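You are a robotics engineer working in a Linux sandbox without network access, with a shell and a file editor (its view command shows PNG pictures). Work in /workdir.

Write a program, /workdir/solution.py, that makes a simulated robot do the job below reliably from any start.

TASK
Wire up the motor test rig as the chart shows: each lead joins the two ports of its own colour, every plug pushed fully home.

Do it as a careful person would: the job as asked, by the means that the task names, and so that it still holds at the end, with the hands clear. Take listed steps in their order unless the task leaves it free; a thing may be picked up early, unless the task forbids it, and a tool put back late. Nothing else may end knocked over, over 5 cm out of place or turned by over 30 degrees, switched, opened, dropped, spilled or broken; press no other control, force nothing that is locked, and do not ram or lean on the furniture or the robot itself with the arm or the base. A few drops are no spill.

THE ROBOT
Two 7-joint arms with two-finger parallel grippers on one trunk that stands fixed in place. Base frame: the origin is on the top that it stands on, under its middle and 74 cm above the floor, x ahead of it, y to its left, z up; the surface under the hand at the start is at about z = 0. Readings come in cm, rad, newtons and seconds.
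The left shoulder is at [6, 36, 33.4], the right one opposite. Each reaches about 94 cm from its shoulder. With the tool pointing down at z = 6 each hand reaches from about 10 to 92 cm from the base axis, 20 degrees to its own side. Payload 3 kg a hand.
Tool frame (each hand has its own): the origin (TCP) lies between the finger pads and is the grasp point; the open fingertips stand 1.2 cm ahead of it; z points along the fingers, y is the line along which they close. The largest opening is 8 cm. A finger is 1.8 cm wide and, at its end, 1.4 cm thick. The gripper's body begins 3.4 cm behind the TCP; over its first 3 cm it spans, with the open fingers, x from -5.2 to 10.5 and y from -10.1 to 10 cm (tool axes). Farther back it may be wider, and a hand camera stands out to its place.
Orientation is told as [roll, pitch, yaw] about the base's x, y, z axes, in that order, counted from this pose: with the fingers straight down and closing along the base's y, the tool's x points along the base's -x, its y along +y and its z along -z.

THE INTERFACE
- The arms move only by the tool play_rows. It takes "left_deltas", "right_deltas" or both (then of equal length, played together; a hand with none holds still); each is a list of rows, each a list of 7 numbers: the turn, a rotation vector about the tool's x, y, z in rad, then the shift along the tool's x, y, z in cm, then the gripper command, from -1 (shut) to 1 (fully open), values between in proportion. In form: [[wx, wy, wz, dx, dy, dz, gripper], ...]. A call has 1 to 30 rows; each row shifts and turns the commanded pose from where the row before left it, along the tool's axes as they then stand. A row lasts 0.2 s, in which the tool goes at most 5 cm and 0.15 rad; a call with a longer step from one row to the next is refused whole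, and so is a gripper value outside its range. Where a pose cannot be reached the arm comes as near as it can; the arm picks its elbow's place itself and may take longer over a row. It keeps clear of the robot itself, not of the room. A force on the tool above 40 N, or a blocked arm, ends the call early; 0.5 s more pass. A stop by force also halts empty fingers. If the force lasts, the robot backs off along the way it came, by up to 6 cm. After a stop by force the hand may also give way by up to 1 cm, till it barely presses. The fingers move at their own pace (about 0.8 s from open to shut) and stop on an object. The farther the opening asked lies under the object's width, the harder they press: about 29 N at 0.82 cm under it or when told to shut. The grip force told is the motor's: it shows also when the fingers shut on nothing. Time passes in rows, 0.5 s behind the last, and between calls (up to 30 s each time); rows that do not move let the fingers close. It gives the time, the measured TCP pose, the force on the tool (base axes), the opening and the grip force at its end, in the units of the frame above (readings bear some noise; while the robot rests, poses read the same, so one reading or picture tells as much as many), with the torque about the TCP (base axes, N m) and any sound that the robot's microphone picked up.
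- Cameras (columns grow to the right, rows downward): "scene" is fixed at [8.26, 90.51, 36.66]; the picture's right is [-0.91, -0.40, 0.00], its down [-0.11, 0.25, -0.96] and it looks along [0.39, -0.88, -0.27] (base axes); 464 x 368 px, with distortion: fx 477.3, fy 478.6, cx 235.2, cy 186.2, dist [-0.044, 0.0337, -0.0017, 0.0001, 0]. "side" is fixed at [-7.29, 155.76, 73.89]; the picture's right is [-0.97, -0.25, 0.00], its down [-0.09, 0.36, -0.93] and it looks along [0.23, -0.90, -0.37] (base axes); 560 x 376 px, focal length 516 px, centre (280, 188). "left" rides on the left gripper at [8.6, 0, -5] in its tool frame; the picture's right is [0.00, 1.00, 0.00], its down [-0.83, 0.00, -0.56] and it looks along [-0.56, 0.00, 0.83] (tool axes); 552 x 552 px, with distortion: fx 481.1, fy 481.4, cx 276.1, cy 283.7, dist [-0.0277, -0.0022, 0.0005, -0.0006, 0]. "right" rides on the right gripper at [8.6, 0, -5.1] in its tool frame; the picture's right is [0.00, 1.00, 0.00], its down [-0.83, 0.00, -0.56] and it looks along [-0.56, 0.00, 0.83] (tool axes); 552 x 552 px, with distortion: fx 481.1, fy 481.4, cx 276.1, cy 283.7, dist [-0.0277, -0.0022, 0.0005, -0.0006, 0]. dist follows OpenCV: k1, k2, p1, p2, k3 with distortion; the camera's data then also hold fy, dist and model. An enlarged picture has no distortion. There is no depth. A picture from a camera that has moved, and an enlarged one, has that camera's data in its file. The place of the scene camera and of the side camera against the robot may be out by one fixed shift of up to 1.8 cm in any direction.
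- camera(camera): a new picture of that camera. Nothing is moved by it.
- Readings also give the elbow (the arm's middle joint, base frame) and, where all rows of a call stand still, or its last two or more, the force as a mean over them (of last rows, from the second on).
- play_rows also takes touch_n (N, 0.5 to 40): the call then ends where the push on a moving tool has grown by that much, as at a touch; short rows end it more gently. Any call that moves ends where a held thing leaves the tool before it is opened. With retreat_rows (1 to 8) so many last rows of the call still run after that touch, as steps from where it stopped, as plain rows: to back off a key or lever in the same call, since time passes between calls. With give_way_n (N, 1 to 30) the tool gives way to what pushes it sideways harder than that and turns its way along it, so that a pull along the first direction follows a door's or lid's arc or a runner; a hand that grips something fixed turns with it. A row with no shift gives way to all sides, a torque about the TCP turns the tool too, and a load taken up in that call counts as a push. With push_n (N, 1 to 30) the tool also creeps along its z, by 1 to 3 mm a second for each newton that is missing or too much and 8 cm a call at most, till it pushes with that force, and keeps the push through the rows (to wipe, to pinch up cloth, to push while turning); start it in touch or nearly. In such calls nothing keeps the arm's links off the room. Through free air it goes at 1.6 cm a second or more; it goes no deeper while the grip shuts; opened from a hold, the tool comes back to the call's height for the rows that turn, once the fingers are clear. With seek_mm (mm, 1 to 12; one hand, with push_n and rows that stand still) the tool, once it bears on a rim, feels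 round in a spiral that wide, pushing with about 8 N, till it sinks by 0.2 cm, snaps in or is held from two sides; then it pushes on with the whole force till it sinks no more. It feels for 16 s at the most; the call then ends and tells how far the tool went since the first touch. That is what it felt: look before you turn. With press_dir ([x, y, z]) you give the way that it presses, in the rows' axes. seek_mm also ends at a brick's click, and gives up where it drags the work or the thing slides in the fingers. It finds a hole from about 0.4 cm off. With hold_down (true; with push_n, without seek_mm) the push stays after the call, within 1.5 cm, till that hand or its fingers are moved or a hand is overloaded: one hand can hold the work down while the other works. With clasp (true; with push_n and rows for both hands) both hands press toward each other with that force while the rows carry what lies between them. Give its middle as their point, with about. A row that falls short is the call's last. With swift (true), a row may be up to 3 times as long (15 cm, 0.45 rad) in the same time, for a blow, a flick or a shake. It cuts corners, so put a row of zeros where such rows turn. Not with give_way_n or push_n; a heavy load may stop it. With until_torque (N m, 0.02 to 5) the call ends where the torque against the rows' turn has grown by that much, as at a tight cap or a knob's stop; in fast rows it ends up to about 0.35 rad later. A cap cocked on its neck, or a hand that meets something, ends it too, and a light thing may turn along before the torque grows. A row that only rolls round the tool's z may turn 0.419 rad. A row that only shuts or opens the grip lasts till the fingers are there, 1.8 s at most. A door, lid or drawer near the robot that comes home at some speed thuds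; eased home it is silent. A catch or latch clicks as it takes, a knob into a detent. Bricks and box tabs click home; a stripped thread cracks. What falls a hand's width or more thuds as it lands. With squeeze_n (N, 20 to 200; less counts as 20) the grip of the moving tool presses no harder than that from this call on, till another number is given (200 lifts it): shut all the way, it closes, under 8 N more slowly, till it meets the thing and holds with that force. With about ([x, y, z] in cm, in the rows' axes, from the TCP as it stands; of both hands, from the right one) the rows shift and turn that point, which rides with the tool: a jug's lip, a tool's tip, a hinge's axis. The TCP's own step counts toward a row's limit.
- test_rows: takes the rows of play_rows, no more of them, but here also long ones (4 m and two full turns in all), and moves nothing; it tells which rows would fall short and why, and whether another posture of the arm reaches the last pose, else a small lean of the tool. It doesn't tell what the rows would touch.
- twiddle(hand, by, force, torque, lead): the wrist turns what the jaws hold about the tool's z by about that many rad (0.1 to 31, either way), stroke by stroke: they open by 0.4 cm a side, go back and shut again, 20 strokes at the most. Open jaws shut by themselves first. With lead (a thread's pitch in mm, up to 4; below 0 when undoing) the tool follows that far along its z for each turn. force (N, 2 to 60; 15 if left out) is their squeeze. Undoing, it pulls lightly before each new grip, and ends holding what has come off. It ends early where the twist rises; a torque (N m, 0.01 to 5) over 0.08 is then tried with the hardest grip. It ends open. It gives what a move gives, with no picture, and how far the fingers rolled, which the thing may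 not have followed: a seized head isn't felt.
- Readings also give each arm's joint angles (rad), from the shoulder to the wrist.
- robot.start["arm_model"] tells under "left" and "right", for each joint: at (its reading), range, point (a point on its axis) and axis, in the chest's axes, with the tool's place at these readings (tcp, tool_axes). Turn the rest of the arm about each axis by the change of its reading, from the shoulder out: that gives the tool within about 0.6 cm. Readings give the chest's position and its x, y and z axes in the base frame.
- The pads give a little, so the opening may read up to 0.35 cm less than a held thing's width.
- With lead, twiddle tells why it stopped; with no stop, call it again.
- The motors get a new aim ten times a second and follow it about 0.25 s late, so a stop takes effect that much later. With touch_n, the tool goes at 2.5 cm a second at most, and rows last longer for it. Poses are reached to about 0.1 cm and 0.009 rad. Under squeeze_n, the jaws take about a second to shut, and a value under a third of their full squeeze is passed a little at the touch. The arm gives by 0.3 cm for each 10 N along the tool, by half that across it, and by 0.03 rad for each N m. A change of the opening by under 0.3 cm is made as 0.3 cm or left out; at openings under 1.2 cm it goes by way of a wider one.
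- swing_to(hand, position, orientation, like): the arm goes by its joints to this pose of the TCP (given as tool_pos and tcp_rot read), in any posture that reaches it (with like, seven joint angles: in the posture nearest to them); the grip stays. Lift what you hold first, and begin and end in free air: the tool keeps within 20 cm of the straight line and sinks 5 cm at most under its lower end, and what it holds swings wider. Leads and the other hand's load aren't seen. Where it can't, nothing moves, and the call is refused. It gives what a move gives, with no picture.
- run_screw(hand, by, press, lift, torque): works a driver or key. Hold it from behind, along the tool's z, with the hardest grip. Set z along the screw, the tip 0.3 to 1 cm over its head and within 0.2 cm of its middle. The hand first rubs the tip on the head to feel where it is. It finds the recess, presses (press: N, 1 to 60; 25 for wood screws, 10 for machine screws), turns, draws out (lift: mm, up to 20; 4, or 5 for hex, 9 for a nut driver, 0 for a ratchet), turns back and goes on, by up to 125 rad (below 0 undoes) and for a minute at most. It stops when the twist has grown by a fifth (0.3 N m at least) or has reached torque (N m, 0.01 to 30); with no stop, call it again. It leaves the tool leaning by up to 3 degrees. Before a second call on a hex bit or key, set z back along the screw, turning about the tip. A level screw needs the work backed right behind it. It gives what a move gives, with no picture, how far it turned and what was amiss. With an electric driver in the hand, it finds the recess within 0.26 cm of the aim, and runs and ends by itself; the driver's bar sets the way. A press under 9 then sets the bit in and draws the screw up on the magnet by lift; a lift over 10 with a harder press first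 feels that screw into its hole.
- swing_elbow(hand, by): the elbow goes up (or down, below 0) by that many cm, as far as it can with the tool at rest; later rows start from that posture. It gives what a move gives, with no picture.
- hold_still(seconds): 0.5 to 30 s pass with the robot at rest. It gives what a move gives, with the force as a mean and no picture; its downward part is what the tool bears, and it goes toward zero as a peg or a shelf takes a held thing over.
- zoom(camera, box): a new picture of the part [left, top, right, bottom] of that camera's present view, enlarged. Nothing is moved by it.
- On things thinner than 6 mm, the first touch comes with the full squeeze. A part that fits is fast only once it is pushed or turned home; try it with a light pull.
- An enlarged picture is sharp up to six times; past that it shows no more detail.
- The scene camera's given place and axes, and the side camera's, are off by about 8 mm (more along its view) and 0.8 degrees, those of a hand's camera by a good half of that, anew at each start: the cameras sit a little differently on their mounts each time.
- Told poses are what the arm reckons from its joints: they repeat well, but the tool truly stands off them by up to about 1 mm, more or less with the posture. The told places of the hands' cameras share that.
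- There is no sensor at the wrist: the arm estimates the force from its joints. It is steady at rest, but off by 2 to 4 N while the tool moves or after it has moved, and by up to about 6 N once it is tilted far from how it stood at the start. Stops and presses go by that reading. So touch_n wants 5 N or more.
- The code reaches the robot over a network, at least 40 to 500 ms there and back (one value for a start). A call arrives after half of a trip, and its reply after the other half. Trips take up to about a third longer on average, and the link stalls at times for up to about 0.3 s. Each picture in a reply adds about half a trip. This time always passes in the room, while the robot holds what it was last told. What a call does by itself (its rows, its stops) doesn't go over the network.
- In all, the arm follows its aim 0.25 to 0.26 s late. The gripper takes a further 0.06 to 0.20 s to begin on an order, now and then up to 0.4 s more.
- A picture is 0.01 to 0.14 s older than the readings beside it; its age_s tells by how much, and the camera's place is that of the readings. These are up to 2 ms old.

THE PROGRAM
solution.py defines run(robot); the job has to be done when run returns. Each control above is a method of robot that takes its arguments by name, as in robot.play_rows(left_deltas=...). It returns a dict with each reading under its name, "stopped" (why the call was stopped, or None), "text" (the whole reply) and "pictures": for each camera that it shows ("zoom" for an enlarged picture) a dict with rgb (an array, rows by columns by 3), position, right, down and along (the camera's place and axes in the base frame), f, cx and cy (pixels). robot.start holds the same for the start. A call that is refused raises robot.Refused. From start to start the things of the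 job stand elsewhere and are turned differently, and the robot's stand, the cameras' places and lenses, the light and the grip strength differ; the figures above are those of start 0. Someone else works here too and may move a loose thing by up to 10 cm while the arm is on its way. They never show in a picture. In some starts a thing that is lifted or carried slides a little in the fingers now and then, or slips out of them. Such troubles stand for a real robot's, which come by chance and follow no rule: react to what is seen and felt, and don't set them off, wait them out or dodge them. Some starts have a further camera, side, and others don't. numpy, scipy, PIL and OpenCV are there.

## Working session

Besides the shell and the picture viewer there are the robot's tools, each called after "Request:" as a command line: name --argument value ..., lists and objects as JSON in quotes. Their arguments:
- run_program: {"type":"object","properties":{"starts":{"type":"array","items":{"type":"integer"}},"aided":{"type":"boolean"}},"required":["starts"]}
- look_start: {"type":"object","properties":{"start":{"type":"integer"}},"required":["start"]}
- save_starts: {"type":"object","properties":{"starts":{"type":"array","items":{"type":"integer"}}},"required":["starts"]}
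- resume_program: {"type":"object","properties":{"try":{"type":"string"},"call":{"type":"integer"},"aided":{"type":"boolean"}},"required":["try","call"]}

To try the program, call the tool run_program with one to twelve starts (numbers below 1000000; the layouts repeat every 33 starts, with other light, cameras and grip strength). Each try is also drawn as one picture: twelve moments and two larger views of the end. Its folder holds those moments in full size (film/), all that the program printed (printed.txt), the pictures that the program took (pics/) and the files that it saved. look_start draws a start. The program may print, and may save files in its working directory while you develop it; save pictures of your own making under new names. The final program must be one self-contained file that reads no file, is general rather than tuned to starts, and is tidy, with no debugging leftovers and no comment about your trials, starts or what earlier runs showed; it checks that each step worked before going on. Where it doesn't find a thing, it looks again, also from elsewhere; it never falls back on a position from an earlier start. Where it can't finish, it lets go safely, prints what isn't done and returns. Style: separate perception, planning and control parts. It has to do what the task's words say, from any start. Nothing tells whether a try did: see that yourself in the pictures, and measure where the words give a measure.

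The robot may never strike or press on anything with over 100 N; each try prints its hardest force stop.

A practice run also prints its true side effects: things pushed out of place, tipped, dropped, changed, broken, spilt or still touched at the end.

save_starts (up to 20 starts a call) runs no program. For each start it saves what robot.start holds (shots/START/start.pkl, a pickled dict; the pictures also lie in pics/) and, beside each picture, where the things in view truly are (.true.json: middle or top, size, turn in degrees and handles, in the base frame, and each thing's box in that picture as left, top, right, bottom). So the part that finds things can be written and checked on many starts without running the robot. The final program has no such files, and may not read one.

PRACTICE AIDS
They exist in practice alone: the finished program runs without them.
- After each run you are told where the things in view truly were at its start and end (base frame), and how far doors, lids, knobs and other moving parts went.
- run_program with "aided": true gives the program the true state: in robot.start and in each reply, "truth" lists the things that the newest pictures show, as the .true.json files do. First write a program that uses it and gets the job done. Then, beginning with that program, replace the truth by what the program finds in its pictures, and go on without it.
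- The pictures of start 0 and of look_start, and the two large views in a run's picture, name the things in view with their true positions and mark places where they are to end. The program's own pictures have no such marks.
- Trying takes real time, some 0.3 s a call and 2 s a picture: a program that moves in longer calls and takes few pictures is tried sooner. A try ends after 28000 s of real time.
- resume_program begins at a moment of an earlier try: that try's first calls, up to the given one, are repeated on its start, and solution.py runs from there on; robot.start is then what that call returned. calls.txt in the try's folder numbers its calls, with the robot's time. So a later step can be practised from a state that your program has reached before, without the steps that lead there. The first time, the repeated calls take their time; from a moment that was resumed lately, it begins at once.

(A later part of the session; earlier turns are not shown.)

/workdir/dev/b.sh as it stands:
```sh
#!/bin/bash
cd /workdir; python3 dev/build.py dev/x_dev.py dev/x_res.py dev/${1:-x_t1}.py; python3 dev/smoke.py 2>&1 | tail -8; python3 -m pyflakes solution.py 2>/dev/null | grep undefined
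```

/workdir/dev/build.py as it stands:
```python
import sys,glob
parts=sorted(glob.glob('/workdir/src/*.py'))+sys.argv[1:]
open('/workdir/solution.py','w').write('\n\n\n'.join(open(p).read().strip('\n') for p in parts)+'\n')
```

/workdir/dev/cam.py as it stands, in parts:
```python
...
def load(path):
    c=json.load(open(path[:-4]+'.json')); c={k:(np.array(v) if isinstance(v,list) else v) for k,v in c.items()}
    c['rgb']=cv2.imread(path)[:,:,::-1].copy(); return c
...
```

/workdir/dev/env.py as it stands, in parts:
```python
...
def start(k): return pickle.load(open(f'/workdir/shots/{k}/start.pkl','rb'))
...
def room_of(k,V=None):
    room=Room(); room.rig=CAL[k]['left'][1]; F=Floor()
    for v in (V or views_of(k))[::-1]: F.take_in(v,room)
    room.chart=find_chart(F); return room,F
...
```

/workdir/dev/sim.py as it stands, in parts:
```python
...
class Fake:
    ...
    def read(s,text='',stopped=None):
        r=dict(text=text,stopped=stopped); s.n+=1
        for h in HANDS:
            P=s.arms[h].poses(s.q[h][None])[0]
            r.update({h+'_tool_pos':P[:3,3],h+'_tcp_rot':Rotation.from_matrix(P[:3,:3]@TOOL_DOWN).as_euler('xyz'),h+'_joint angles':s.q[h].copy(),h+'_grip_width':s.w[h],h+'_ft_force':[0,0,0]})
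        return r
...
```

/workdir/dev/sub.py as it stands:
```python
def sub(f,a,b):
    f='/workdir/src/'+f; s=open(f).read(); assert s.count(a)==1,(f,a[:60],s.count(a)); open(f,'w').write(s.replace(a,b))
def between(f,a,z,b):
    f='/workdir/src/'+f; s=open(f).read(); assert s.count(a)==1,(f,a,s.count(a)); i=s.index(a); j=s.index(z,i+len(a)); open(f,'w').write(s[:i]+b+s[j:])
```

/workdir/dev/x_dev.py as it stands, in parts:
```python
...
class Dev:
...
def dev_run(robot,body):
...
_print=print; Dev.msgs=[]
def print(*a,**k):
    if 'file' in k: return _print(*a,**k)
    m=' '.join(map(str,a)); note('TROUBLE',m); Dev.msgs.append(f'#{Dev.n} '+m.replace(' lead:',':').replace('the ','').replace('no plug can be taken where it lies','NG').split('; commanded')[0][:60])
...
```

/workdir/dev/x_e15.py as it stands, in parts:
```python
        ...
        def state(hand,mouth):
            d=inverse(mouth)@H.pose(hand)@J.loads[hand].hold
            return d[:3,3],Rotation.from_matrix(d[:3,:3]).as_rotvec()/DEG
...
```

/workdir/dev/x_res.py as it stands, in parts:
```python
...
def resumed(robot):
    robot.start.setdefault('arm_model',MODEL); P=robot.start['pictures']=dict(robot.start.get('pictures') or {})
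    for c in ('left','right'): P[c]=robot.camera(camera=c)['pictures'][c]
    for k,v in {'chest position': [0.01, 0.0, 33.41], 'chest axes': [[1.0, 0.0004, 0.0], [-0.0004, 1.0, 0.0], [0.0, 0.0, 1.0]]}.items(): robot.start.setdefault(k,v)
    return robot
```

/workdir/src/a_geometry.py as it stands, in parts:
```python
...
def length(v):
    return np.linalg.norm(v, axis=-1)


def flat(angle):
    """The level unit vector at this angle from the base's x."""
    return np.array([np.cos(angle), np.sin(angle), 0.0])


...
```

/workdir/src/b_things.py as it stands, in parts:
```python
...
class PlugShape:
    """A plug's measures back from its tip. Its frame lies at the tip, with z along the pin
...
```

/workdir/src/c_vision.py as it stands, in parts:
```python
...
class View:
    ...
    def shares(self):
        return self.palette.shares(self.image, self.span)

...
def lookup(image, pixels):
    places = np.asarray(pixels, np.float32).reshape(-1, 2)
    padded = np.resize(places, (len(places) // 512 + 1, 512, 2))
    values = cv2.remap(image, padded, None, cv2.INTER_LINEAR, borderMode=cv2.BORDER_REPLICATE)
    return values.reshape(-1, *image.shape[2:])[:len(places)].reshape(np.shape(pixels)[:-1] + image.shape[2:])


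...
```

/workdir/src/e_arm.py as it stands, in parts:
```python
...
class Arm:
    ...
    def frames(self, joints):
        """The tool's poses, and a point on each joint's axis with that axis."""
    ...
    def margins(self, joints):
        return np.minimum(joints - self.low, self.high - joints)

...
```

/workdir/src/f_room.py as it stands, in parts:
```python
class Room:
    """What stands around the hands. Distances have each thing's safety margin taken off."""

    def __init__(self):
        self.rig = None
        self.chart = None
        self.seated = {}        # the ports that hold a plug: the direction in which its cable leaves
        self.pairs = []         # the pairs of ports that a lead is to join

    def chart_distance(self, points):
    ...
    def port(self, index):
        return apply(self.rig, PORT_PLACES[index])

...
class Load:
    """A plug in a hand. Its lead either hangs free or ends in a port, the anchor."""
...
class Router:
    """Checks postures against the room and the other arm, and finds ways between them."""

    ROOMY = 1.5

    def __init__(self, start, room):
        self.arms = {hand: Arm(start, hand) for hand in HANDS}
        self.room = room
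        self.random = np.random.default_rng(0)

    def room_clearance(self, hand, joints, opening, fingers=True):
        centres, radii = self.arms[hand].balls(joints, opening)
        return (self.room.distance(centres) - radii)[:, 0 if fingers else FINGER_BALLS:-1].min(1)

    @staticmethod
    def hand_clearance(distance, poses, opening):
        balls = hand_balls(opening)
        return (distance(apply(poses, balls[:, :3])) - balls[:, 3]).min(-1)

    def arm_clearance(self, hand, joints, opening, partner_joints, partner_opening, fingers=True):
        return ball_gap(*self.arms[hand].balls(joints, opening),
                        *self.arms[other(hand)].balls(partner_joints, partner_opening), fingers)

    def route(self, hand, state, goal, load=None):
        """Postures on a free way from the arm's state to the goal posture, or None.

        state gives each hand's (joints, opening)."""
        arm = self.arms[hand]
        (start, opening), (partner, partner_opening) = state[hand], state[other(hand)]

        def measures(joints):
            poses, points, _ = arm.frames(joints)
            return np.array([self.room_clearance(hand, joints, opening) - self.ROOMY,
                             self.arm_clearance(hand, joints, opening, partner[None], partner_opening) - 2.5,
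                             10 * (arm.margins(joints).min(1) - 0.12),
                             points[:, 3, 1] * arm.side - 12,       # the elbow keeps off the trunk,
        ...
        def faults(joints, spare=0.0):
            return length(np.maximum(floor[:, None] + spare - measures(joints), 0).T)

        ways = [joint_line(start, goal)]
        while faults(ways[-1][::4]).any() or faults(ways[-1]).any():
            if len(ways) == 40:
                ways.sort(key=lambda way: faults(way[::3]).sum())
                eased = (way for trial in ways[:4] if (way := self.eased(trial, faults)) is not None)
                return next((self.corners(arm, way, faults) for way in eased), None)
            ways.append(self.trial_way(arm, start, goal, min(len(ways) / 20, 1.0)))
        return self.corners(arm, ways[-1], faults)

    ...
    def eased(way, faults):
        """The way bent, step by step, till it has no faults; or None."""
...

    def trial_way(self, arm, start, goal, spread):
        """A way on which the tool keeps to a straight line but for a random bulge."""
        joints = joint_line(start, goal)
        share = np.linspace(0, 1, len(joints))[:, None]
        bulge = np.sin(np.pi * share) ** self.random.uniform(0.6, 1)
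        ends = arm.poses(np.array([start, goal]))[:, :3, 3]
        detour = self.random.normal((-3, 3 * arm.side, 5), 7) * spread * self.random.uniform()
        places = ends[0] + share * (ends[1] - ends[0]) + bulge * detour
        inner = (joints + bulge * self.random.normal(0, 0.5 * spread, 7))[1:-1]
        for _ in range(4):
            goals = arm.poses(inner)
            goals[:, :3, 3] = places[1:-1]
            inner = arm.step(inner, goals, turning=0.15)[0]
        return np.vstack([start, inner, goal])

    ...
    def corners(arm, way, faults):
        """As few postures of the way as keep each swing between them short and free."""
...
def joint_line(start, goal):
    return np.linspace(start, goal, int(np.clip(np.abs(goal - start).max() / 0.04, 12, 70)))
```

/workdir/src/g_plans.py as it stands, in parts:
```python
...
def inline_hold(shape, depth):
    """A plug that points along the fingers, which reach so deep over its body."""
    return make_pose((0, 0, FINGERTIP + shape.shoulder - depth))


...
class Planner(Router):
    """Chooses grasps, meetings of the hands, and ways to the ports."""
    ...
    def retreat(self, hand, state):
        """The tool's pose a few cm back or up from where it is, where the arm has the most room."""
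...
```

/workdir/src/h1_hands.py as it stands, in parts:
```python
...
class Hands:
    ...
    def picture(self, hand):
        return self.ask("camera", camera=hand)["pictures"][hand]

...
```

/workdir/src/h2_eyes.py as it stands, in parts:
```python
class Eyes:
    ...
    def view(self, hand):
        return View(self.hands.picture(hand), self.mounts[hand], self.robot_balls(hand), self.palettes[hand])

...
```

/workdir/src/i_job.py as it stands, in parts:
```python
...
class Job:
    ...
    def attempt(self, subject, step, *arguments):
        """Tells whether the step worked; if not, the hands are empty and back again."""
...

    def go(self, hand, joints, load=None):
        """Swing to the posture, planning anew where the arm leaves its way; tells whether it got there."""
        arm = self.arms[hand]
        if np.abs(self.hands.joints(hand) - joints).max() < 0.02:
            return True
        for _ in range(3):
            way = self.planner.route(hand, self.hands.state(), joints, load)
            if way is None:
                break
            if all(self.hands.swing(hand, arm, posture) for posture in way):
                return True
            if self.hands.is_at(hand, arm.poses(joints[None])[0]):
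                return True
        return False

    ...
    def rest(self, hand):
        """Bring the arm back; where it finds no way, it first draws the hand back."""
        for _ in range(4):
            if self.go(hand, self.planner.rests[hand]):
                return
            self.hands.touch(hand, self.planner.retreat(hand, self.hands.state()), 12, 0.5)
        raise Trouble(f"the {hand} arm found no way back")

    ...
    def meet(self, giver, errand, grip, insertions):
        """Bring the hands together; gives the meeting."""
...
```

```bash
cd /workdir; awk '$2>470 && $2<790 {printf "%s:%d%s ",$1,$2,substr($4,1,2)}' runs/097_start175/calls.txt; echo; cat dev/probe.py; grep -n "> connect\|> hand_over\|> plug_in\|REFUSED" runs/098_start175/log.txt | cut -c1-200 | tail -n 22; cat dev/zv.py
```

```text
240:471sw 241:473sw 242:474sw 243:475pl 244:476zo 245:476zo 246:478pl 247:487pl 248:490pl 249:492pl 250:495pl 251:497pl 252:498pl 253:499zo 254:500pl 255:502pl 256:504pl 257:511pl 258:512pl 259:515sw 260:517sw 261:519pl 262:522sw 263:524sw 264:524ca 265:525zo 266:526zo 267:529sw 268:531sw 269:533sw 270:533zo 271:537sw 272:539pl 273:542sw 274:542zo 275:544pl 276:546pl 277:547pl 278:551pl 279:555sw 280:557sw 281:558pl 282:561sw 283:563sw 284:563zo 285:565pl 286:567pl 287:569pl 288:570pl 289:573pl 290:576sw 291:578sw 292:578zo 293:581sw 294:582sw 295:588pl 296:589pl 297:590zo 298:590zo 299:592pl 300:602pl 301:604pl 302:607pl 303:608pl 304:609pl 305:611pl 306:613pl 307:616pl 308:617pl 309:619pl 310:619zo 311:621pl 312:622pl 313:624pl 314:631pl 315:632pl 316:635sw 317:637sw 318:638pl 319:641sw 320:643sw 321:643ca 322:644zo 323:645zo 324:648sw 325:650sw 326:652sw 327:652zo 328:656pl 329:658sw 330:660sw 331:660zo 332:662pl 333:664pl 334:665pl 335:667pl 336:672sw 337:673pl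 338:676sw 339:678sw 340:680sw 341:680zo 342:682pl 343:684pl 344:686pl 345:687pl 346:690pl 347:700pl 348:710pl 349:720pl 350:730pl 351:732pl 352:734pl 353:735pl 354:736pl 355:741sw 356:746sw 357:748pl 358:752pl 359:753pl 360:754pl 361:756pl 362:757pl 363:764pl 364:765pl 365:768sw 366:771sw 367:773sw 368:776sw 369:778sw 370:780sw 371:782pl 372:784sw 373:786sw 374:786zo 375:787zo 376:787zo 377:788zo 378:789zo 379:789zo 
import pickle
def run(robot):
    s = {k: v for k, v in robot.start.items() if k != "pictures"}
    pickle.dump(s, open("state.pkl", "wb"))
    print(s["text"][:1500])
    robot.camera(camera="scene")
54:> connect blue>0 cpu 10
77:> hand_over left blue>0 cpu 12
95:> plug_in right blue>0 cpu 13
132:> connect blue>3 cpu 14
153:> hand_over right blue>3 cpu 16
171:> plug_in left blue>3 cpu 18
200:> connect yellow>1 cpu 18
224:> hand_over left yellow>1 cpu 21
242:> plug_in right yellow>1 cpu 22
279:> connect yellow>4 cpu 23
301:> hand_over right yellow>4 cpu 26
318:> plug_in left yellow>4 cpu 27
350:> connect orange>2 cpu 27
373:> hand_over left orange>2 cpu 30
391:> plug_in right orange>2 cpu 31
428:> connect orange>5 cpu 32
451:> hand_over right orange>5 cpu 35
470:> plug_in left orange>5 cpu 36
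# zv.py RUN from to : the plain hand pictures between two picture numbers
exec(open('/workdir/dev/env.py').read())
import os
d='/workdir/runs/'+sys.argv[1]; ims=[]
num=lambda p:int(os.path.basename(p).split('_')[0])
for p in sorted(glob.glob(d+'/pics/*.png'),key=num):
    if int(sys.argv[2])<=num(p)<=int(sys.argv[3]) and ('zoom' not in p or len(sys.argv)>4):
        im=np.clip(cv2.resize(cv2.imread(p)[:,:,::-1],(360,360),interpolation=cv2.INTER_AREA)*1.2,0,255).astype(np.uint8); cv2.putText(im,os.path.basename(p)[:-4],(3,16),0,.55,(255,0,255),1); ims.append(im)
print(len(ims)); save(ims[:20],5,scale=.85)
```

```bash
cd /workdir; cp dev/probe.py solution.py; python3 dev/zv.py 097_start175 372 385 z; cat dev/t_lv.py | head -n 30; cat dev/x_e16.py
```

```text
2
exec(open('/workdir/dev/env.py').read())
from multiprocessing import Pool
def one(a):
    k,col,port,anch,seed=a
    room,F=R[k]; room.pairs=[(0,3),(1,4),(2,5),(9,8),(10,7),(11,6)]; room.seated={p:np.zeros(3) for p in ((0,1,2,3,4,5) if port>5 else ())}
    room.seated[anch]=np.zeros(3); P=Planner(start(k),room,F); sh=PlugShape(col); E=P.errand(sh,port,anch); rg=np.random.default_rng(seed)
    for _ in range(40):
        b=rg.uniform(0,6.28); c=E.anchor*(1,1,0)+rg.uniform(8,15)*flat(b)
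        if room.distance(c+2*UP)<1.7: continue
        plug=lying_poses(c+(room.floor_height(c)+.55)*UP,[b+rg.normal(0,.9)],sh)[0]
        U=P.useful_picks(E,plug,np.zeros(3))
        if U: break
    else: return a,None
    pk=U[0]; L=Load(sh,inverse(pk.pose)@plug,E.anchor); j=P.lift(pk.hand,pk.hover,pk.pose,L)[2]
    M=P.meetings(pk.hand,j,L,E,*P.takers_grip(other(pk.hand),E)); out=[]
    for m in M[:6]:
        t=time.time(); ok=P.can_leave(pk.hand,m); out.append((ok,round(time.time()-t,1)))
        if ok: break
    return a,pk.hand,len(M),out
R={k:room_of(k) for k in (0,6,20)}
jobs=[(k,*c,s) for k in R for c,n in ((('white',8,9),8),(('red',7,10),3),(('black',6,11),2),(('orange',5,2),3)) for s in range(n)]
with Pool(2) as p: res=p.map(one,jobs,1)
for r in res:
    if r[1] is None or len(r[3])!=1 or not r[3][0][0] or r[3][0][1]>2: print(r)
print(len(res))

def run(robot):
    Dev.joints=True
    def body(job):
        R=job.room; R.rig=np.array([[0.9999884268617428, 0.0048110422017800455, -3.938182185059606e-06, 37.77923959156143], [-0.00481104216442961, 0.9999884268251262, 9.439339582173058e-06, 0.18645930351870893], [3.983549668875261e-06, -9.42028357884749e-06, 0.9999999999476947, -0.0008788120434911922], [0.0, 0.0, 0.0, 1.0]]); R.chart=np.array([[0.9998476951563913, 0.01745240643728351, 0.0, 47.200000000000045], [-0.01745240643728351, 0.9998476951563913, -0.0, 11.600000000000932], [-0.0, 0.0, 1.0, 0.0], [0.0, 0.0, 0.0, 1.0]])
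        job.rigs=dict(left=R.rig,right=R.rig); job.ports=dict(blue=(0,3),yellow=(1,4),orange=(2,5),white=(9,8),red=(10,7),black=(11,6)); R.pairs=list(job.ports.values())
        for p in (0,1,2,3,4,5,6,7,9,10,11): R.seated[p]=np.zeros(3)
        sh=PlugShape('white'); job.loads['left']=Load(sh,inline_hold(sh,1.3),R.port(9))
        job.hands.opening=dict(left=0,right=3.0)
        job.attempt('white',job.rest,'right')
    dev_run(resumed(robot),body)
    _print(' / '.join(Dev.msgs)[:600])
```

Request:
resume_program --try "097_start175" --call 346

```text
start 175: the program ran to its end; ended at 691 s after 1 calls; force stops 0; side effects: orange lead a is still touched; orange lead is still touched; picture: runs/099_start175/film.png
truly, at the start (base frame, cm): red lead middle [38.2, 34.6, 0.3]; red plug middle [40.5, 27.0, 0.6], turned -144.0 degrees; red plug middle [44.2, 29.4, 0.6], turned -145.0 degrees; black lead middle [19.1, 22.2, 0.3]; black plug middle [19.7, 14.2, 0.6], turned -158.0 degrees; black plug middle [23.8, 15.7, 0.6], turned -158.0 degrees; blue lead middle [42.5, -26.6, 0.3]; blue plug middle [40.7, -18.8, 0.6], turned 180.0 degrees; blue plug middle [45.1, -19.0, 0.6], turned 179.0 degrees; yellow lead middle [34.0, -24.4, 0.3]; yellow plug middle [30.5, -17.3, 0.6], turned -168.0 degrees; yellow plug middle [34.8, -16.5, 0.6], turned -168.0 degrees; orange lead middle [13.9, -19.7, 0.3]; orange plug middle [14.5, -11.8, 0.6], turned 162.0 degrees; orange plug middle [18.6, -13.3, 0.6], turned 162.0 degrees; white lead middle [35.2, 27.8, 0.3]
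truly, at the end (base frame, cm): red lead middle [38.2, 34.6, 0.3]; red plug middle [40.5, 27.0, 0.6], turned -144.0 degrees; red plug middle [44.2, 29.4, 0.6], turned -145.0 degrees; black lead middle [19.1, 22.2, 0.3]; black plug middle [19.7, 14.2, 0.6], turned -158.0 degrees; black plug middle [23.8, 15.7, 0.6], turned -158.0 degrees; blue lead middle [43.2, -2.2, 10.2]; blue plug middle [40.5, -5.6, 3.7], turned -120.0 degrees; blue plug middle [40.5, 0.3, 3.7], turned 121.0 degrees; yellow lead middle [40.5, -1.5, 9.2]; yellow plug middle [37.7, -5.6, 3.7], turned 0.0 degrees; yellow plug middle [37.7, 0.3, 3.7], turned 166.0 degrees; orange lead middle [39.4, -8.0, 11.4]; orange plug middle [36.0, -16.2, 12.2], turned -119.0 degrees; orange plug middle [34.9, -5.6, 3.7], turned 180.0 degrees; white lead middle [35.2, 27.8, 0.3]
t: 690.6
left_tool_pos: [37.0, -15.05, 13.43]
left_tcp_rot: [0.564, 0.716, 1.581]
left_ft_force: [0.1, 0.5, 2.0]
left_moment: [0.1, -0.16, 0.0]
left_grip_width: 1.06
left_grasp_force: 39.8
left_joint angles: [0.691, 0.49, 0.154, 2.025, 1.103, 0.939, 1.36]
left_elbow: [22.21, 20.91, 57.38]
right_tool_pos: [33.48, -19.15, 16.57]
right_tcp_rot: [0.024, -0.546, 0.857]
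right_ft_force: [2.3, -0.6, 2.5]
right_moment: [-0.08, 0.23, 0.09]
right_grip_width: 3.0
right_grasp_force: 0.0
right_joint angles: [0.773, -0.33, -0.019, 2.96, 1.962, 0.077, -2.053]
right_elbow: [4.42, -37.8, 66.03]
right joints allow a turn about the tool's z of: [5.236, -1.745]
chest position: [0.01, -0.0, 33.39]
chest axes: [[1.0, 0.0, 0.0], [0.0, 1.0, 0.0], [0.0, 0.0, 1.0]]
```

```bash
cd /workdir; python3 dev/build.py >/dev/null; cat > dev/t_175.py <<'E'
exec(open('/workdir/dev/env.py').read())
room,F=room_of(10); room.pairs=[(0,3),(1,4),(2,5),(9,8),(10,7),(11,6)]; room.seated={p:np.zeros(3) for p in (0,1,2,3,4)}
room.seated.update({0:flat(0),3:flat(0),1:flat(0),4:flat(0)})
P=Planner(start(10),room,F)
L=np.array([0.691, 0.49, 0.154, 2.025, 1.103, 0.939, 1.36]); R=np.array([0.773, -0.33, -0.019, 2.96, 1.962, 0.077, -2.053])
arm=P.arms['right']; print(arm.low,arm.high); print('margins',arm.margins(R),'rest',P.rests['right'])
st={'left':(L,1.06),'right':(R,3.0)}
def meas(j):
    poses,points,_=arm.frames(j)
    return np.array([P.room_clearance('right',j,3.0)-1.5,P.arm_clearance('right',j,3.0,L[None],1.06)-2.5,10*(arm.margins(j).min(1)-.12),points[:,3,1]*arm.side-12,points[:,2,1]+47.5,P.hand_clearance(room.loop_distance,poses,3.0)])
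if __name__=='__main__':
    print(meas(joint_line(R,P.rests['right'])[::3]).T)
    for i in range(6):
        t=time.time(); w=P.route('right',st,P.rests['right']); print(None if w is None else np.array(w),round(time.time()-t,1))
    print(P.retreat('right',st)[:3,3],arm.poses(R[None])[0,:3,3])
E
python3 dev/t_175.py | cut -c1-150
```

```text
[-2.86 -1.73 -2.86  0.1  -2.86 -0.58 -3.65] [2.86 1.73 2.86 3.04 2.86 3.12 2.08]
margins [2.09 1.4  2.84 0.08 0.9  0.65 1.59] rest [-0.01 -0.8  -0.01  2.5  -0.01  1.44 -1.59]
[[ 0.56  0.31 -0.43 25.81  4.35 12.64]
 [ 2.76 -2.24 -0.14 26.36  4.14 12.3 ]
 [ 2.21 -4.85  0.15 26.83  4.02 13.04]
 [ 1.68 -3.17  0.44 27.22  3.99 14.56]
 [ 1.24 -1.17  0.73 27.52  4.05 16.55]
 [ 0.91 -0.35  1.02 27.73  4.21 18.68]
 [ 0.68  1.04  1.31 27.85  4.46 20.78]
 [ 0.55  2.51  1.6  27.88  4.8  22.81]
 [ 0.52  3.86  1.88 27.81  5.24 24.75]
 [ 0.61  5.7   2.17 27.64  5.77 26.64]
 [ 0.8   7.93  2.46 27.38  6.39 28.55]
 [ 1.1   9.44  2.75 27.02  7.1  30.59]
 [ 1.51 11.12  3.04 26.57  7.89 32.78]
 [ 2.02 13.24  3.33 26.02  8.76 35.18]
 [ 2.63 15.74  3.62 25.38  9.72 37.95]
 [ 3.34 18.64  3.91 24.66 10.74 41.06]
 [ 3.7  22.17  4.2  23.85 11.84 44.62]]
None 9.8
None 10.4
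None 9.9
None 9.6
None 10.0
None 10.0
[ 33.51 -19.1   16.56] [ 33.51 -19.1   16.56]
```

View /workdir/runs/099_start175/film.png

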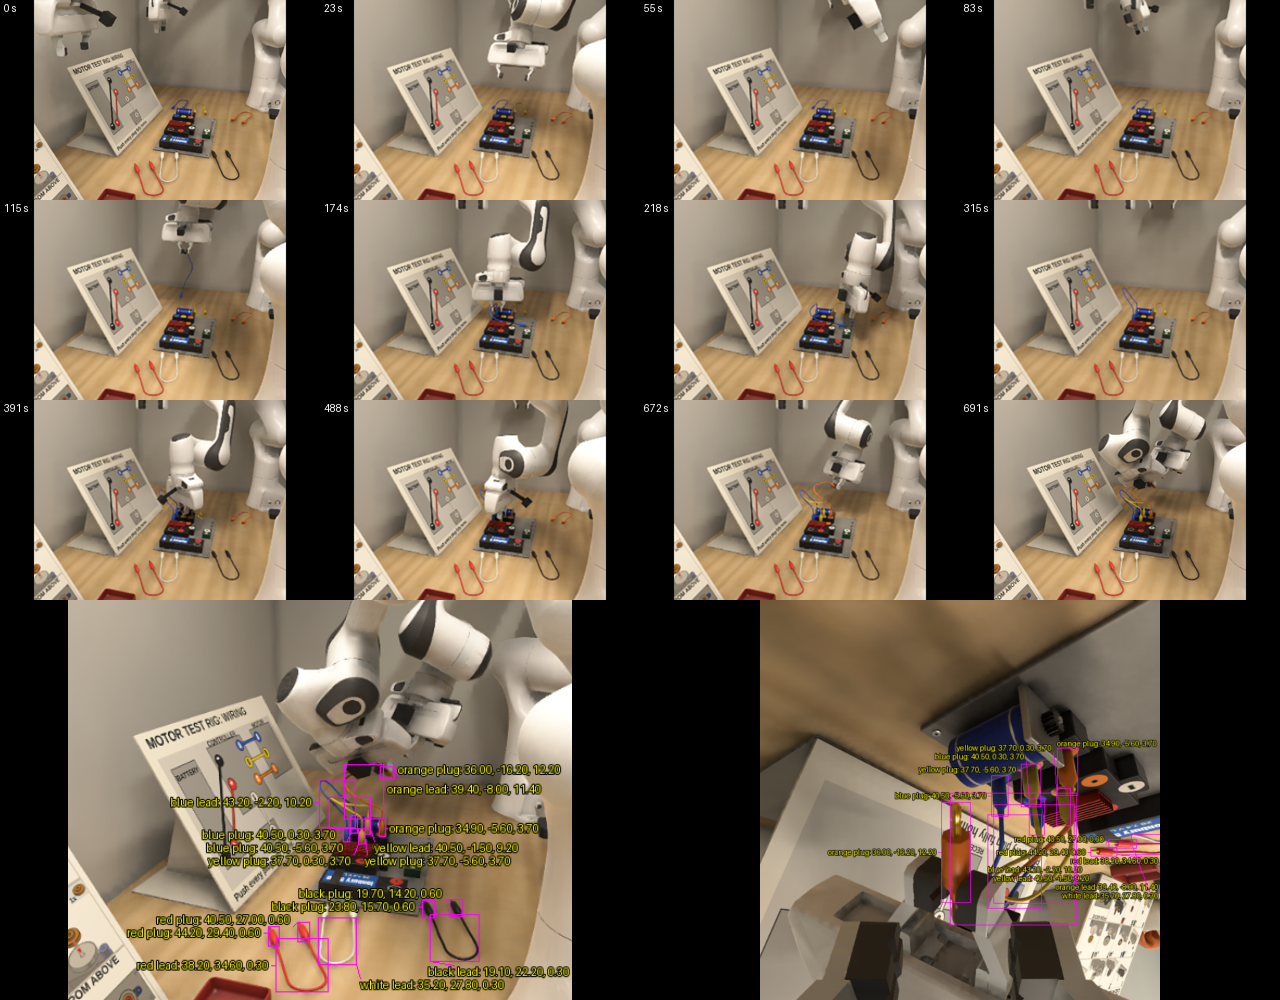

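```bash
cd /workdir; cat > dev/t_175b.py <<'E'
__name__='x'
exec(open('/workdir/dev/t_175.py').read())
goal=P.rests['right']
floor=np.minimum(meas(np.array([R,goal])).min(1)-.15,0); print(floor)
def faults(j): return length(np.maximum(floor[:,None]-meas(j),0).T)
for i in range(7):
    for s in (-1,1):
        J=R+np.outer(np.arange(1,40)*.02*s,np.eye(7)[i]); M=meas(J); f=faults(J); n=np.cumprod(f==0).sum()
        print(i,s,'free',round(n*.02,2),'blocked by',(M[:,min(n,38)]-floor).argmin(),'min arm',M[1].min().round(1),'room',M[0].min().round(1))
rg=np.random.default_rng(0); t=time.time(); good=0;n1=0
for k in range(400):
    via=R+rg.normal(0,.25,7)
    if faults(joint_line(R,via)).any(): continue
    n1+=1
    if not faults(joint_line(via,goal)).any(): good+=1
print(n1,good,time.time()-t)
E
python3 dev/t_175b.py | cut -c1-150; cat dev/rr.py | head -n 30 | cut -c1-220
```

```text
[-2.86 -1.73 -2.86  0.1  -2.86 -0.58 -3.65] [2.86 1.73 2.86 3.04 2.86 3.12 2.08]
margins [2.09 1.4  2.84 0.08 0.9  0.65 1.59] rest [-0.01 -0.8  -0.01  2.5  -0.01  1.44 -1.59]
[ 0.    0.   -0.58  0.    0.    0.  ]
0 -1 free 0.66 blocked by 0 min arm 0.1 room -2.8
0 1 free 0.06 blocked by 1 min arm -3.5 room 0.6
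1 -1 free 0.06 blocked by 1 min arm -2.5 room -11.9
1 1 free 0.46 blocked by 0 min arm -0.3 room -5.1
2 -1 free 0.36 blocked by 0 min arm 0.1 room -3.4
2 1 free 0.06 blocked by 1 min arm -2.7 room 0.6
3 -1 free 0.0 blocked by 1 min arm -4.3 room 1.2
3 1 free 0.0 blocked by 2 min arm 0.9 room -17.0
4 -1 free 0.08 blocked by 1 min arm -4.3 room 0.7
4 1 free 0.06 blocked by 0 min arm 0.4 room -5.2
5 -1 free 0.26 blocked by 0 min arm 0.3 room -0.2
5 1 free 0.06 blocked by 1 min arm -5.6 room 0.6
6 -1 free 0.2 blocked by 1 min arm -3.6 room 0.6
6 1 free 0.22 blocked by 1 min arm -0.8 room 0.6
11 0 0.9882521629333496
import re,glob,collections,numpy as np,sys
C=collections.Counter()
for f in sorted(glob.glob(f'runs/{sys.argv[1]}/log.txt')):
    L=[l for l in open(f) if l.lstrip().startswith('#')]
    for a,b in zip(L,L[1:]):
        if "'touch_n': 5}" in b:
            P=[np.fromstring(re.search(r'\[(.*?)\]',x)[1],sep=' ') for x in (a,b)]; d=np.linalg.norm(P[1]-P[0]); w=float(re.search(r' w ([\d.]+)',b)[1])
            C[(round(w),int(d//4*4))]+=1
            if d<9 and 'changed' not in b: print(f[5:17],b[:75].strip(),round(d,1))
print(sorted(C.items()))
```

```bash
cd /workdir; python3 - <<'E'
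exec(open('dev/sub.py').read())
sub('f_room.py','''                return next((self.corners(arm, way, faults) for way in eased), None)
''','''                return next((self.corners(arm, way, faults)
                             for way in itertools.chain(eased, self.grown(start, goal, faults))), None)
''')
sub('f_room.py','''    def trial_way(self, arm, start, goal, spread):
''','''    def grown(self, start, goal, faults):
        """Ways out of a tight place: free moves branch out from both ends at random till two of them meet."""
        trees = [start[None]], [goal[None]]
        for side in self.random.choice(2, 900):
            aim = start + self.random.uniform() * (goal - start) + self.random.normal(0, BRANCHING)
            branch = min(trees[side], key=lambda way: length(way[-1] - aim))
            line = joint_line(branch[-1], np.where(self.random.uniform(size=7) < 0.5, aim, branch[-1]))
            free = np.cumprod(faults(line) == 0).sum()
            if free > 3:
                branch = np.vstack([branch, line[1:free - 1]])
                trees[side].append(branch)
                facing = min(trees[1 - side], key=lambda way: length(way[-1] - branch[-1]))
                bridge = joint_line(branch[-1], facing[-1])
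                if not faults(bridge).any():
                    yield np.vstack([branch, bridge[1:-1], facing[::-1]])[::1 - 2 * side]

    def trial_way(self, arm, start, goal, spread):
''')
sub('f_room.py','''class Room:
''','''BRANCHING = np.array([0.5, 0.4, 0.1, 0.4, 0.7, 0.6, 0.7])       # how far each joint strays in the search for a way


class Room:
''')
E
head -n 8 src/f_room.py; cat > dev/t_175c.py <<'E'
__name__='x'
exec(open('/workdir/dev/t_175.py').read())
goal=P.rests['right']
floor=np.minimum(meas(np.array([R,goal])).min(1)-.15,0)
def faults(j): return length(np.maximum(floor[:,None]-meas(j),0).T)
for i in range(8):
    t=time.time(); w=next(P.grown(R,goal,faults),None)
    print(None if w is None else len(w),round(time.time()-t,1))
    if w is not None and i<3: c=np.array(P.corners(arm,w,faults)); print(np.c_[c,arm.poses(c)[:,:3,3]])
E
python3 dev/t_175c.py | cut -c1-150
```

```text
BRANCHING = np.array([0.5, 0.4, 0.1, 0.4, 0.7, 0.6, 0.7])       # how far each joint strays in the search for a way


class Room:
    """What stands around the hands. Distances have each thing's safety margin taken off."""

    def __init__(self):
        self.rig = None
[-2.86 -1.73 -2.86  0.1  -2.86 -0.58 -3.65] [2.86 1.73 2.86 3.04 2.86 3.12 2.08]
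margins [2.09 1.4  2.84 0.08 0.9  0.65 1.59] rest [-0.01 -0.8  -0.01  2.5  -0.01  1.44 -1.59]
177 0.9
[[  0.34  -0.33   0.02   2.96   1.96   0.08  -2.05  37.99 -31.35  16.63]
 [  0.18  -0.8    0.08   2.6    1.39   0.36  -2.75  48.97 -25.23  55.47]
 [  0.18  -0.8   -0.03   2.48   0.28   1.2   -1.85  40.86 -26.08  48.3 ]
 [ -0.01  -0.8   -0.01   2.5   -0.01   1.44  -1.59  37.   -37.    44.  ]]
105 0.4
[[  0.56  -0.37  -0.03   2.97   1.91   0.09  -2.03  36.79 -25.13  17.45]
 [  0.02  -0.63  -0.05   2.76   0.99   0.34  -1.47  50.34 -38.15  38.96]
 [ -0.01  -0.8   -0.01   2.5   -0.01   1.44  -1.59  37.   -37.    44.  ]]
127 0.4
[[  0.46  -0.32  -0.02   2.95   1.95  -0.05  -1.88  37.27 -31.06  16.77]
 [  0.24   0.28  -0.01   2.42   1.23   0.32  -2.71  55.83 -26.03  10.36]
 [ -0.01  -0.8   -0.01   2.5   -0.01   1.44  -1.59  37.   -37.    44.  ]]
119 0.7
83 0.1
101 0.2
115 0.1
64 0.0
```

```bash
cd /workdir; python3 - <<'E'
exec(open('dev/sub.py').read())
sub('f_room.py','''BRANCHING = np.array([0.5, 0.4, 0.1, 0.4, 0.7, 0.6, 0.7])       # how far each joint strays in the search for a way


class Room:
''','''class Room:
''')
sub('f_room.py','''    ROOMY = 1.5

''','''    ROOMY = 1.5
    STRAYING = (0.5, 0.4, 0.1, 0.4, 0.7, 0.6, 0.7)      # how far each joint strays on a roundabout way

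''')
sub('f_room.py','''    def route(self, hand, state, goal, load=None):
        """Postures on a free way from the arm's state to the goal posture, or None.

        state gives each hand's (joints, opening)."""
''','''    def route(self, hand, state, goal, load=None, roundabout=False):
        """Postures on a free way from the arm's state to the goal posture, or None.

        state gives each hand's (joints, opening). The way is a fairly direct one, unless it may be roundabout."""
''')
sub('f_room.py','''                return next((self.corners(arm, way, faults)
                             for way in itertools.chain(eased, self.grown(start, goal, faults))), None)
''','''                found = list(itertools.islice(eased, 1)) or itertools.islice(self.grown(start, goal, faults),
                                                                             12 * roundabout)
                return min((self.corners(arm, way, faults) for way in found), default=None,
                           key=lambda corners: length(np.diff([start, *corners], axis=0)).sum())
''')
sub('f_room.py','self.random.normal(0, BRANCHING)','self.random.normal(0, self.STRAYING)')
sub('i_job.py','''    def go(self, hand, joints, load=None):''','''    def go(self, hand, joints, load=None, roundabout=False):''')
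sub('i_job.py','''self.planner.route(hand, self.hands.state(), joints, load)''','''self.planner.route(hand, self.hands.state(), joints, load, roundabout)''')
sub('i_job.py','''            if self.go(hand, self.planner.rests[hand]):''','''            if self.go(hand, self.planner.rests[hand], roundabout=True):''')
E
sed -n '/def route/,/def eased/p' src/f_room.py | tail -n 22; cat > dev/t_175d.py <<'E'
__name__='x'
exec(open('/workdir/dev/t_175.py').read())
for i in range(2):
    t=time.time(); c=np.array(P.route('right',st,P.rests['right'],None,True)); print(np.c_[c,arm.poses(c)[:,:3,3]],round(time.time()-t,1))
E
python3 dev/t_175d.py | tail -n +3 | cut -c1-150
```

```text
                             self.hand_clearance(self.room.loop_distance, poses, opening),
                             *(load.leeway(self.room, poses) if load else ())])

        floor = np.minimum(measures(np.array([start, goal])).min(1) - 0.15, 0)

        def faults(joints, spare=0.0):
            return length(np.maximum(floor[:, None] + spare - measures(joints), 0).T)

        ways = [joint_line(start, goal)]
        while faults(ways[-1][::4]).any() or faults(ways[-1]).any():
            if len(ways) == 40:
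                ways.sort(key=lambda way: faults(way[::3]).sum())
                eased = (way for trial in ways[:4] if (way := self.eased(trial, faults)) is not None)
                found = list(itertools.islice(eased, 1)) or itertools.islice(self.grown(start, goal, faults),
                                                                             12 * roundabout)
                return min((self.corners(arm, way, faults) for way in found), default=None,
                           key=lambda corners: length(np.diff([start, *corners], axis=0)).sum())
            ways.append(self.trial_way(arm, start, goal, min(len(ways) / 20, 1.0)))
        return self.corners(arm, ways[-1], faults)

    @staticmethod
    def eased(way, faults):
[[  0.21  -0.33   0.02   2.96   1.96   0.08  -2.05  38.32 -35.4   16.63]
 [  0.19  -0.6    0.     2.78   0.85   0.77  -1.6   43.5  -22.66  32.6 ]
 [ -0.01  -0.8   -0.01   2.5   -0.01   1.44  -1.59  37.   -37.    44.  ]] 7.8
[[  0.63  -0.33  -0.02   2.96   1.96   0.08  -2.05  35.65 -23.23  16.56]
 [  0.06  -0.4   -0.02   2.9    1.67   0.63  -2.07  44.1  -29.27  22.61]
 [ -0.01  -0.68  -0.08   2.62   0.48   1.25  -1.75  40.46 -30.81  38.38]
 [ -0.01  -0.8   -0.01   2.5   -0.01   1.44  -1.59  37.   -37.    44.  ]] 8.1
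```

```bash
cd /workdir; python3 - <<'E'
exec(open('dev/sub.py').read())
between('f_room.py','''                eased = (way for trial in ways[:4]''','''            ways.append(self.trial_way''','''                for trial in ways[:4]:
                    if (way := self.eased(trial, faults)) is not None:
                        return self.corners(arm, way, faults)
                return self.shortest(arm, self.grown(start, goal, faults), faults) if roundabout else None
''')
sub('f_room.py','''    def trial_way(self, arm, start, goal, spread):
''','''    def shortest(self, arm, ways, faults):
        """The corners of the shortest among the first few ways, or None."""
        options = [np.array([way[0], *self.corners(arm, way, faults)]) for way in itertools.islice(ways, 12)]
        return min(options, key=lambda way: length(np.diff(way, axis=0)).sum())[1:] if options else None

    def trial_way(self, arm, start, goal, spread):
''')
E
python3 dev/t_175d.py | tail -n +3 | cut -c1-150
python3 - <<'E'
exec(open('/workdir/dev/env.py').read())
room,F=room_of(10)
open('/workdir/dev/x_e18.py','w').write(f'''
def run(robot):
    Dev.joints=True
    def body(job):
        R=job.room; R.rig=np.array({room.rig.tolist()}); R.chart=np.array({room.chart.tolist()})
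        job.rigs=dict(left=R.rig,right=R.rig); job.ports=dict(blue=(0,3),yellow=(1,4),orange=(2,5),white=(9,8),red=(10,7),black=(11,6)); R.pairs=list(job.ports.values())
        for p in (0,1,2,3,4): R.seated[p]=flat(0)
        sh=PlugShape('orange'); job.loads['left']=Load(sh,inline_hold(sh,1.3),R.port(2))
        job.hands.opening=dict(left=0,right=3.0)
        job.attempt('orange',job.rest,'right')
    dev_run(resumed(robot),body)
    _print(' / '.join(Dev.msgs)[:600]); _print(open('log.txt').read()[:3000])
''')
E
bash dev/b.sh x_e18
```

```text
[[  0.21  -0.33   0.02   2.96   1.96   0.08  -2.05  38.32 -35.4   16.63]
 [  0.19  -0.6    0.     2.78   0.85   0.77  -1.6   43.5  -22.66  32.6 ]
 [ -0.01  -0.8   -0.01   2.5   -0.01   1.44  -1.59  37.   -37.    44.  ]] 9.6
[[  0.63  -0.33  -0.02   2.96   1.96   0.08  -2.05  35.65 -23.23  16.56]
 [  0.06  -0.4   -0.02   2.9    1.67   0.63  -2.07  44.1  -29.27  22.61]
 [ -0.01  -0.68  -0.08   2.62   0.48   1.25  -1.75  40.46 -30.81  38.38]
 [ -0.01  -0.8   -0.01   2.5   -0.01   1.44  -1.59  37.   -37.    44.  ]] 10.1
smoke ok: first call camera
```

Request:
resume_program --try "097_start175" --call 346

```text
start 175: the program ran to its end; ended at 709 s after 5 calls; force stops 0; side effects: orange lead a is still touched; orange lead is still touched; picture: runs/100_start175/film.png
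truly, at the start (base frame, cm): red lead middle [38.2, 34.6, 0.3]; red plug middle [40.5, 27.0, 0.6], turned -144.0 degrees; red plug middle [44.2, 29.4, 0.6], turned -145.0 degrees; black lead middle [19.1, 22.2, 0.3]; black plug middle [19.7, 14.2, 0.6], turned -158.0 degrees; black plug middle [23.8, 15.7, 0.6], turned -158.0 degrees; blue lead middle [42.5, -26.6, 0.3]; blue plug middle [40.7, -18.8, 0.6], turned 180.0 degrees; blue plug middle [45.1, -19.0, 0.6], turned 179.0 degrees; yellow lead middle [34.0, -24.4, 0.3]; yellow plug middle [30.5, -17.3, 0.6], turned -168.0 degrees; yellow plug middle [34.8, -16.5, 0.6], turned -168.0 degrees; orange lead middle [13.9, -19.7, 0.3]; orange plug middle [14.5, -11.8, 0.6], turned 162.0 degrees; orange plug middle [18.6, -13.3, 0.6], turned 162.0 degrees; white lead middle [35.2, 27.8, 0.3]
truly, at the end (base frame, cm): red lead middle [38.2, 34.6, 0.3]; red plug middle [40.5, 27.0, 0.6], turned -144.0 degrees; red plug middle [44.2, 29.4, 0.6], turned -145.0 degrees; black lead middle [19.1, 22.2, 0.3]; black plug middle [19.7, 14.2, 0.6], turned -158.0 degrees; black plug middle [23.8, 15.7, 0.6], turned -158.0 degrees; blue lead middle [43.2, -2.2, 10.2]; blue plug middle [40.5, -5.6, 3.7], turned -120.0 degrees; blue plug middle [40.5, 0.3, 3.7], turned 121.0 degrees; yellow lead middle [40.5, -1.5, 9.2]; yellow plug middle [37.7, -5.6, 3.7], turned 0.0 degrees; yellow plug middle [37.7, 0.3, 3.7], turned 166.0 degrees; orange lead middle [39.4, -8.0, 11.4]; orange plug middle [36.0, -16.2, 12.2], turned -119.0 degrees; orange plug middle [34.9, -5.6, 3.7], turned 180.0 degrees; white lead middle [35.2, 27.8, 0.3]

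   #1 t704 swin r [ 38.3  -35.37  16.64] [  1 -31  19] w 3.0 F [1. 1. 2.]  [0.69 0.49 0.15 2.02 1.1  0.94 1.36] [ 0.2  -0.33  0.04  2.96  1.96  0.08 -2.04]  
   #2 t706 swin r [ 43.45 -22.69  32.55] [  0 -38  70] w 3.0 F [ 4. -2.  1.]  [0.69 0.49 0.15 2.02 1.1  0.94 1.36] [ 0.2  -0.6  -0.01  2.78  0.84  0.77 -1.59]  
   #3 t708 swin r [ 37.   -36.99  44.01] [ 0  0 90] w 3.0 F [ 0. -1.  2.]  [0.69 0.49 0.15 2.02 1.1  0.94 1.36] [-0.02 -0.8  -0.01  2.5  -0.    1.44 -1.6 ]
```

```bash
cd /workdir; grep -n "\.image" src/*.py | cut -c1-170; cat dev/zu.py dev/zm.py
```

```text
src/c_vision.py:13:        self.image = np.ascontiguousarray(picture["rgb"], np.float32)
src/c_vision.py:23:        return self.palette.shares(self.image, self.span)
src/c_vision.py:34:        size = self.image.shape[1::-1]
src/c_vision.py:64:        return lookup(self.image if image is None else image, self.project(points))
src/d1_rig.py:44:    brightness = cv2.GaussianBlur(view.image.max(-1), (0, 0), 0.7)
src/d3_plugs.py:129:    profiles = np.pad(np.log(lookup(view.image, pixels) + 8), ((0, 0), (width, width), (0, 0)), "edge")
src/h2_eyes.py:25:        bounds = np.array(lens.image.shape[1::-1])
# zu.py GLOB ports n [cols] : the last n port zooms of each run, found by where they aim
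exec(open('/workdir/dev/env.py').read())
import os
def rig_of(k):
    off={5:(0,-5,0),25:(0,-5,0),6:(-10,0,0),20:(-5,0,0)}.get(k%33,(0,0,0)); return shifted(CAL[0]['left'][1],off)
def zooms(d):
    k=int(d.split('start')[-1]); ports=apply(rig_of(k),PORT_PLACES)+1.5*UP; out=[]
    for p in sorted(glob.glob(d+'/pics/*_zoom.json'),key=lambda p:int(os.path.basename(p).split('_')[0])):
        c=json.load(open(p)); h=252; ray=unit(np.array(c['along'])+(h-c['cx'])/c['f']*np.array(c['right'])+(h-c['cy'])/c['f']*np.array(c['down']))
        g=length(np.cross(ports-c['position'],ray)); i=g.argmin()
        if g[i]<1.2 and abs(length(ports[i]-c['position'])*504/c['f']-6)<1.5: out.append((i,p[:-5]+'.png',length(ports[i]-c['position'])))
    return out
if __name__=='__main__':
    ims=[]; n=int(sys.argv[3])
    for d in sorted(glob.glob('/workdir/runs/'+sys.argv[1])):
        Z=zooms(d)
        for p in map(int,sys.argv[2].split(',')):
            for _,f,far in [z for z in Z if z[0]==p][-n:]:
                im=np.clip(cv2.resize(cv2.imread(f)[:,:,::-1],(300,300),interpolation=cv2.INTER_AREA)*(1.8 if p in(6,11) else 1.15),0,255).astype(np.uint8)
                cv2.putText(im,f'{d[-3:]} p{p} {os.path.basename(f).split("_")[0]}',(3,16),0,.55,(255,0,255),1); ims.append(im)
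    cols=int(sys.argv[4]) if len(sys.argv)>4 else 6
    save(ims,cols,scale=min(1.2,4.8/cols))
# zm.py GLOB [ports] : joint re-measurement of the last check's views in unaided runs
__name__='x'; exec(open('/workdir/dev/zu.py').read())
for d in sorted(glob.glob('/workdir/runs/'+sys.argv[1])):
    Z=zooms(d); rig=rig_of(int(d.split('start')[-1])); out=[]
    num=lambda f:int(os.path.basename(f).split('_')[0]); end=max(num(z[1]) for z in Z)
    N=sorted(num(z[1]) for z in Z); first=N[-1]
    for n in N[::-1]:
        if first-n>12: break
        first=n
    for p in map(int,sys.argv[2].split(',')) if len(sys.argv)>2 else range(12):
        w=PortWatch(p,PlugShape(PORTS[p][0]))
        for _,f,far in [z for z in Z if z[0]==p and num(z[1])>=first and z[2]>20][-6:]:
            v=View(loadpic(f)); place=apply(rig,PORT_PLACES[p]); off=np.nan_to_num(locate_discs(v,place[None],.6,.45)[0]-place); w.take_in(v,shifted(rig,off))
        out.append(f'{p}:{w.rise():.2f}/{len(w.views)}' if w.views else f'{p}:-')
    print(d[-3:],' '.join(out))
```

```bash
cd /workdir; python3 - <<'E'
exec(open('dev/sub.py').read())
sub('c_vision.py','np.ascontiguousarray(picture["rgb"], np.float32)','np.ascontiguousarray(picture["rgb"], np.uint8)')
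sub('c_vision.py','self.palette.shares(self.image, self.span)','self.palette.shares(np.float32(self.image), self.span)')
sub('c_vision.py','values = cv2.remap(image, padded, None, cv2.INTER_LINEAR, borderMode=cv2.BORDER_REPLICATE)','values = cv2.remap(np.asarray(image, np.float32), padded, None, cv2.INTER_LINEAR, borderMode=cv2.BORDER_REPLICATE)')
sub('d1_rig.py','cv2.GaussianBlur(view.image.max(-1), (0, 0), 0.7)','cv2.GaussianBlur(np.float32(view.image.max(-1)), (0, 0), 0.7)')
E
grep -n "lookup(" src/*.py | cut -c1-150; python3 -c "
import pickle; s=pickle.load(open('shots/0/start.pkl','rb')); print(s['pictures']['left']['rgb'].dtype)"; time python3 dev/zm.py '097*' 8,9; python3 dev/zu.py '097*' 8,9 2 8
```

```text
src/c_vision.py:64:        return lookup(self.image if image is None else image, self.project(points))
src/c_vision.py:67:def lookup(image, pixels):
src/d2_colours.py:128:        return lookup(image, (points - self.points[0, 0])[..., 1::-1] / self.STEP)
src/d3_plugs.py:129:    profiles = np.pad(np.log(lookup(view.image, pixels) + 8), ((0, 0), (width, width), (0, 0)), "edge")
src/g_plans.py:573:                cost = 2 * lookup(costs, cells).mean() + self.dislike(place - 9 * flat(yaw), 14)
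uint8
173 8:0.01/3 9:-0.01/4
174 8:0.01/4 9:-0.01/2
175 8:-0.01/6 9:0.02/2
176 8:-0.01/3 9:-0.04/3
177 8:0.02/2 9:0.05/2
178 8:0.00/6 9:-0.03/2
179 8:0.03/6 9:-0.03/3
180 8:-0.01/3 9:-0.02/2
181 8:0.01/6 9:-0.00/4
182 8:0.01/4 9:-0.03/2
183 8:0.02/5 9:-0.03/3
184 8:-0.02/2 9:-0.01/2
real	0m9.207s
user	0m7.080s
sys	0m0.338s
```

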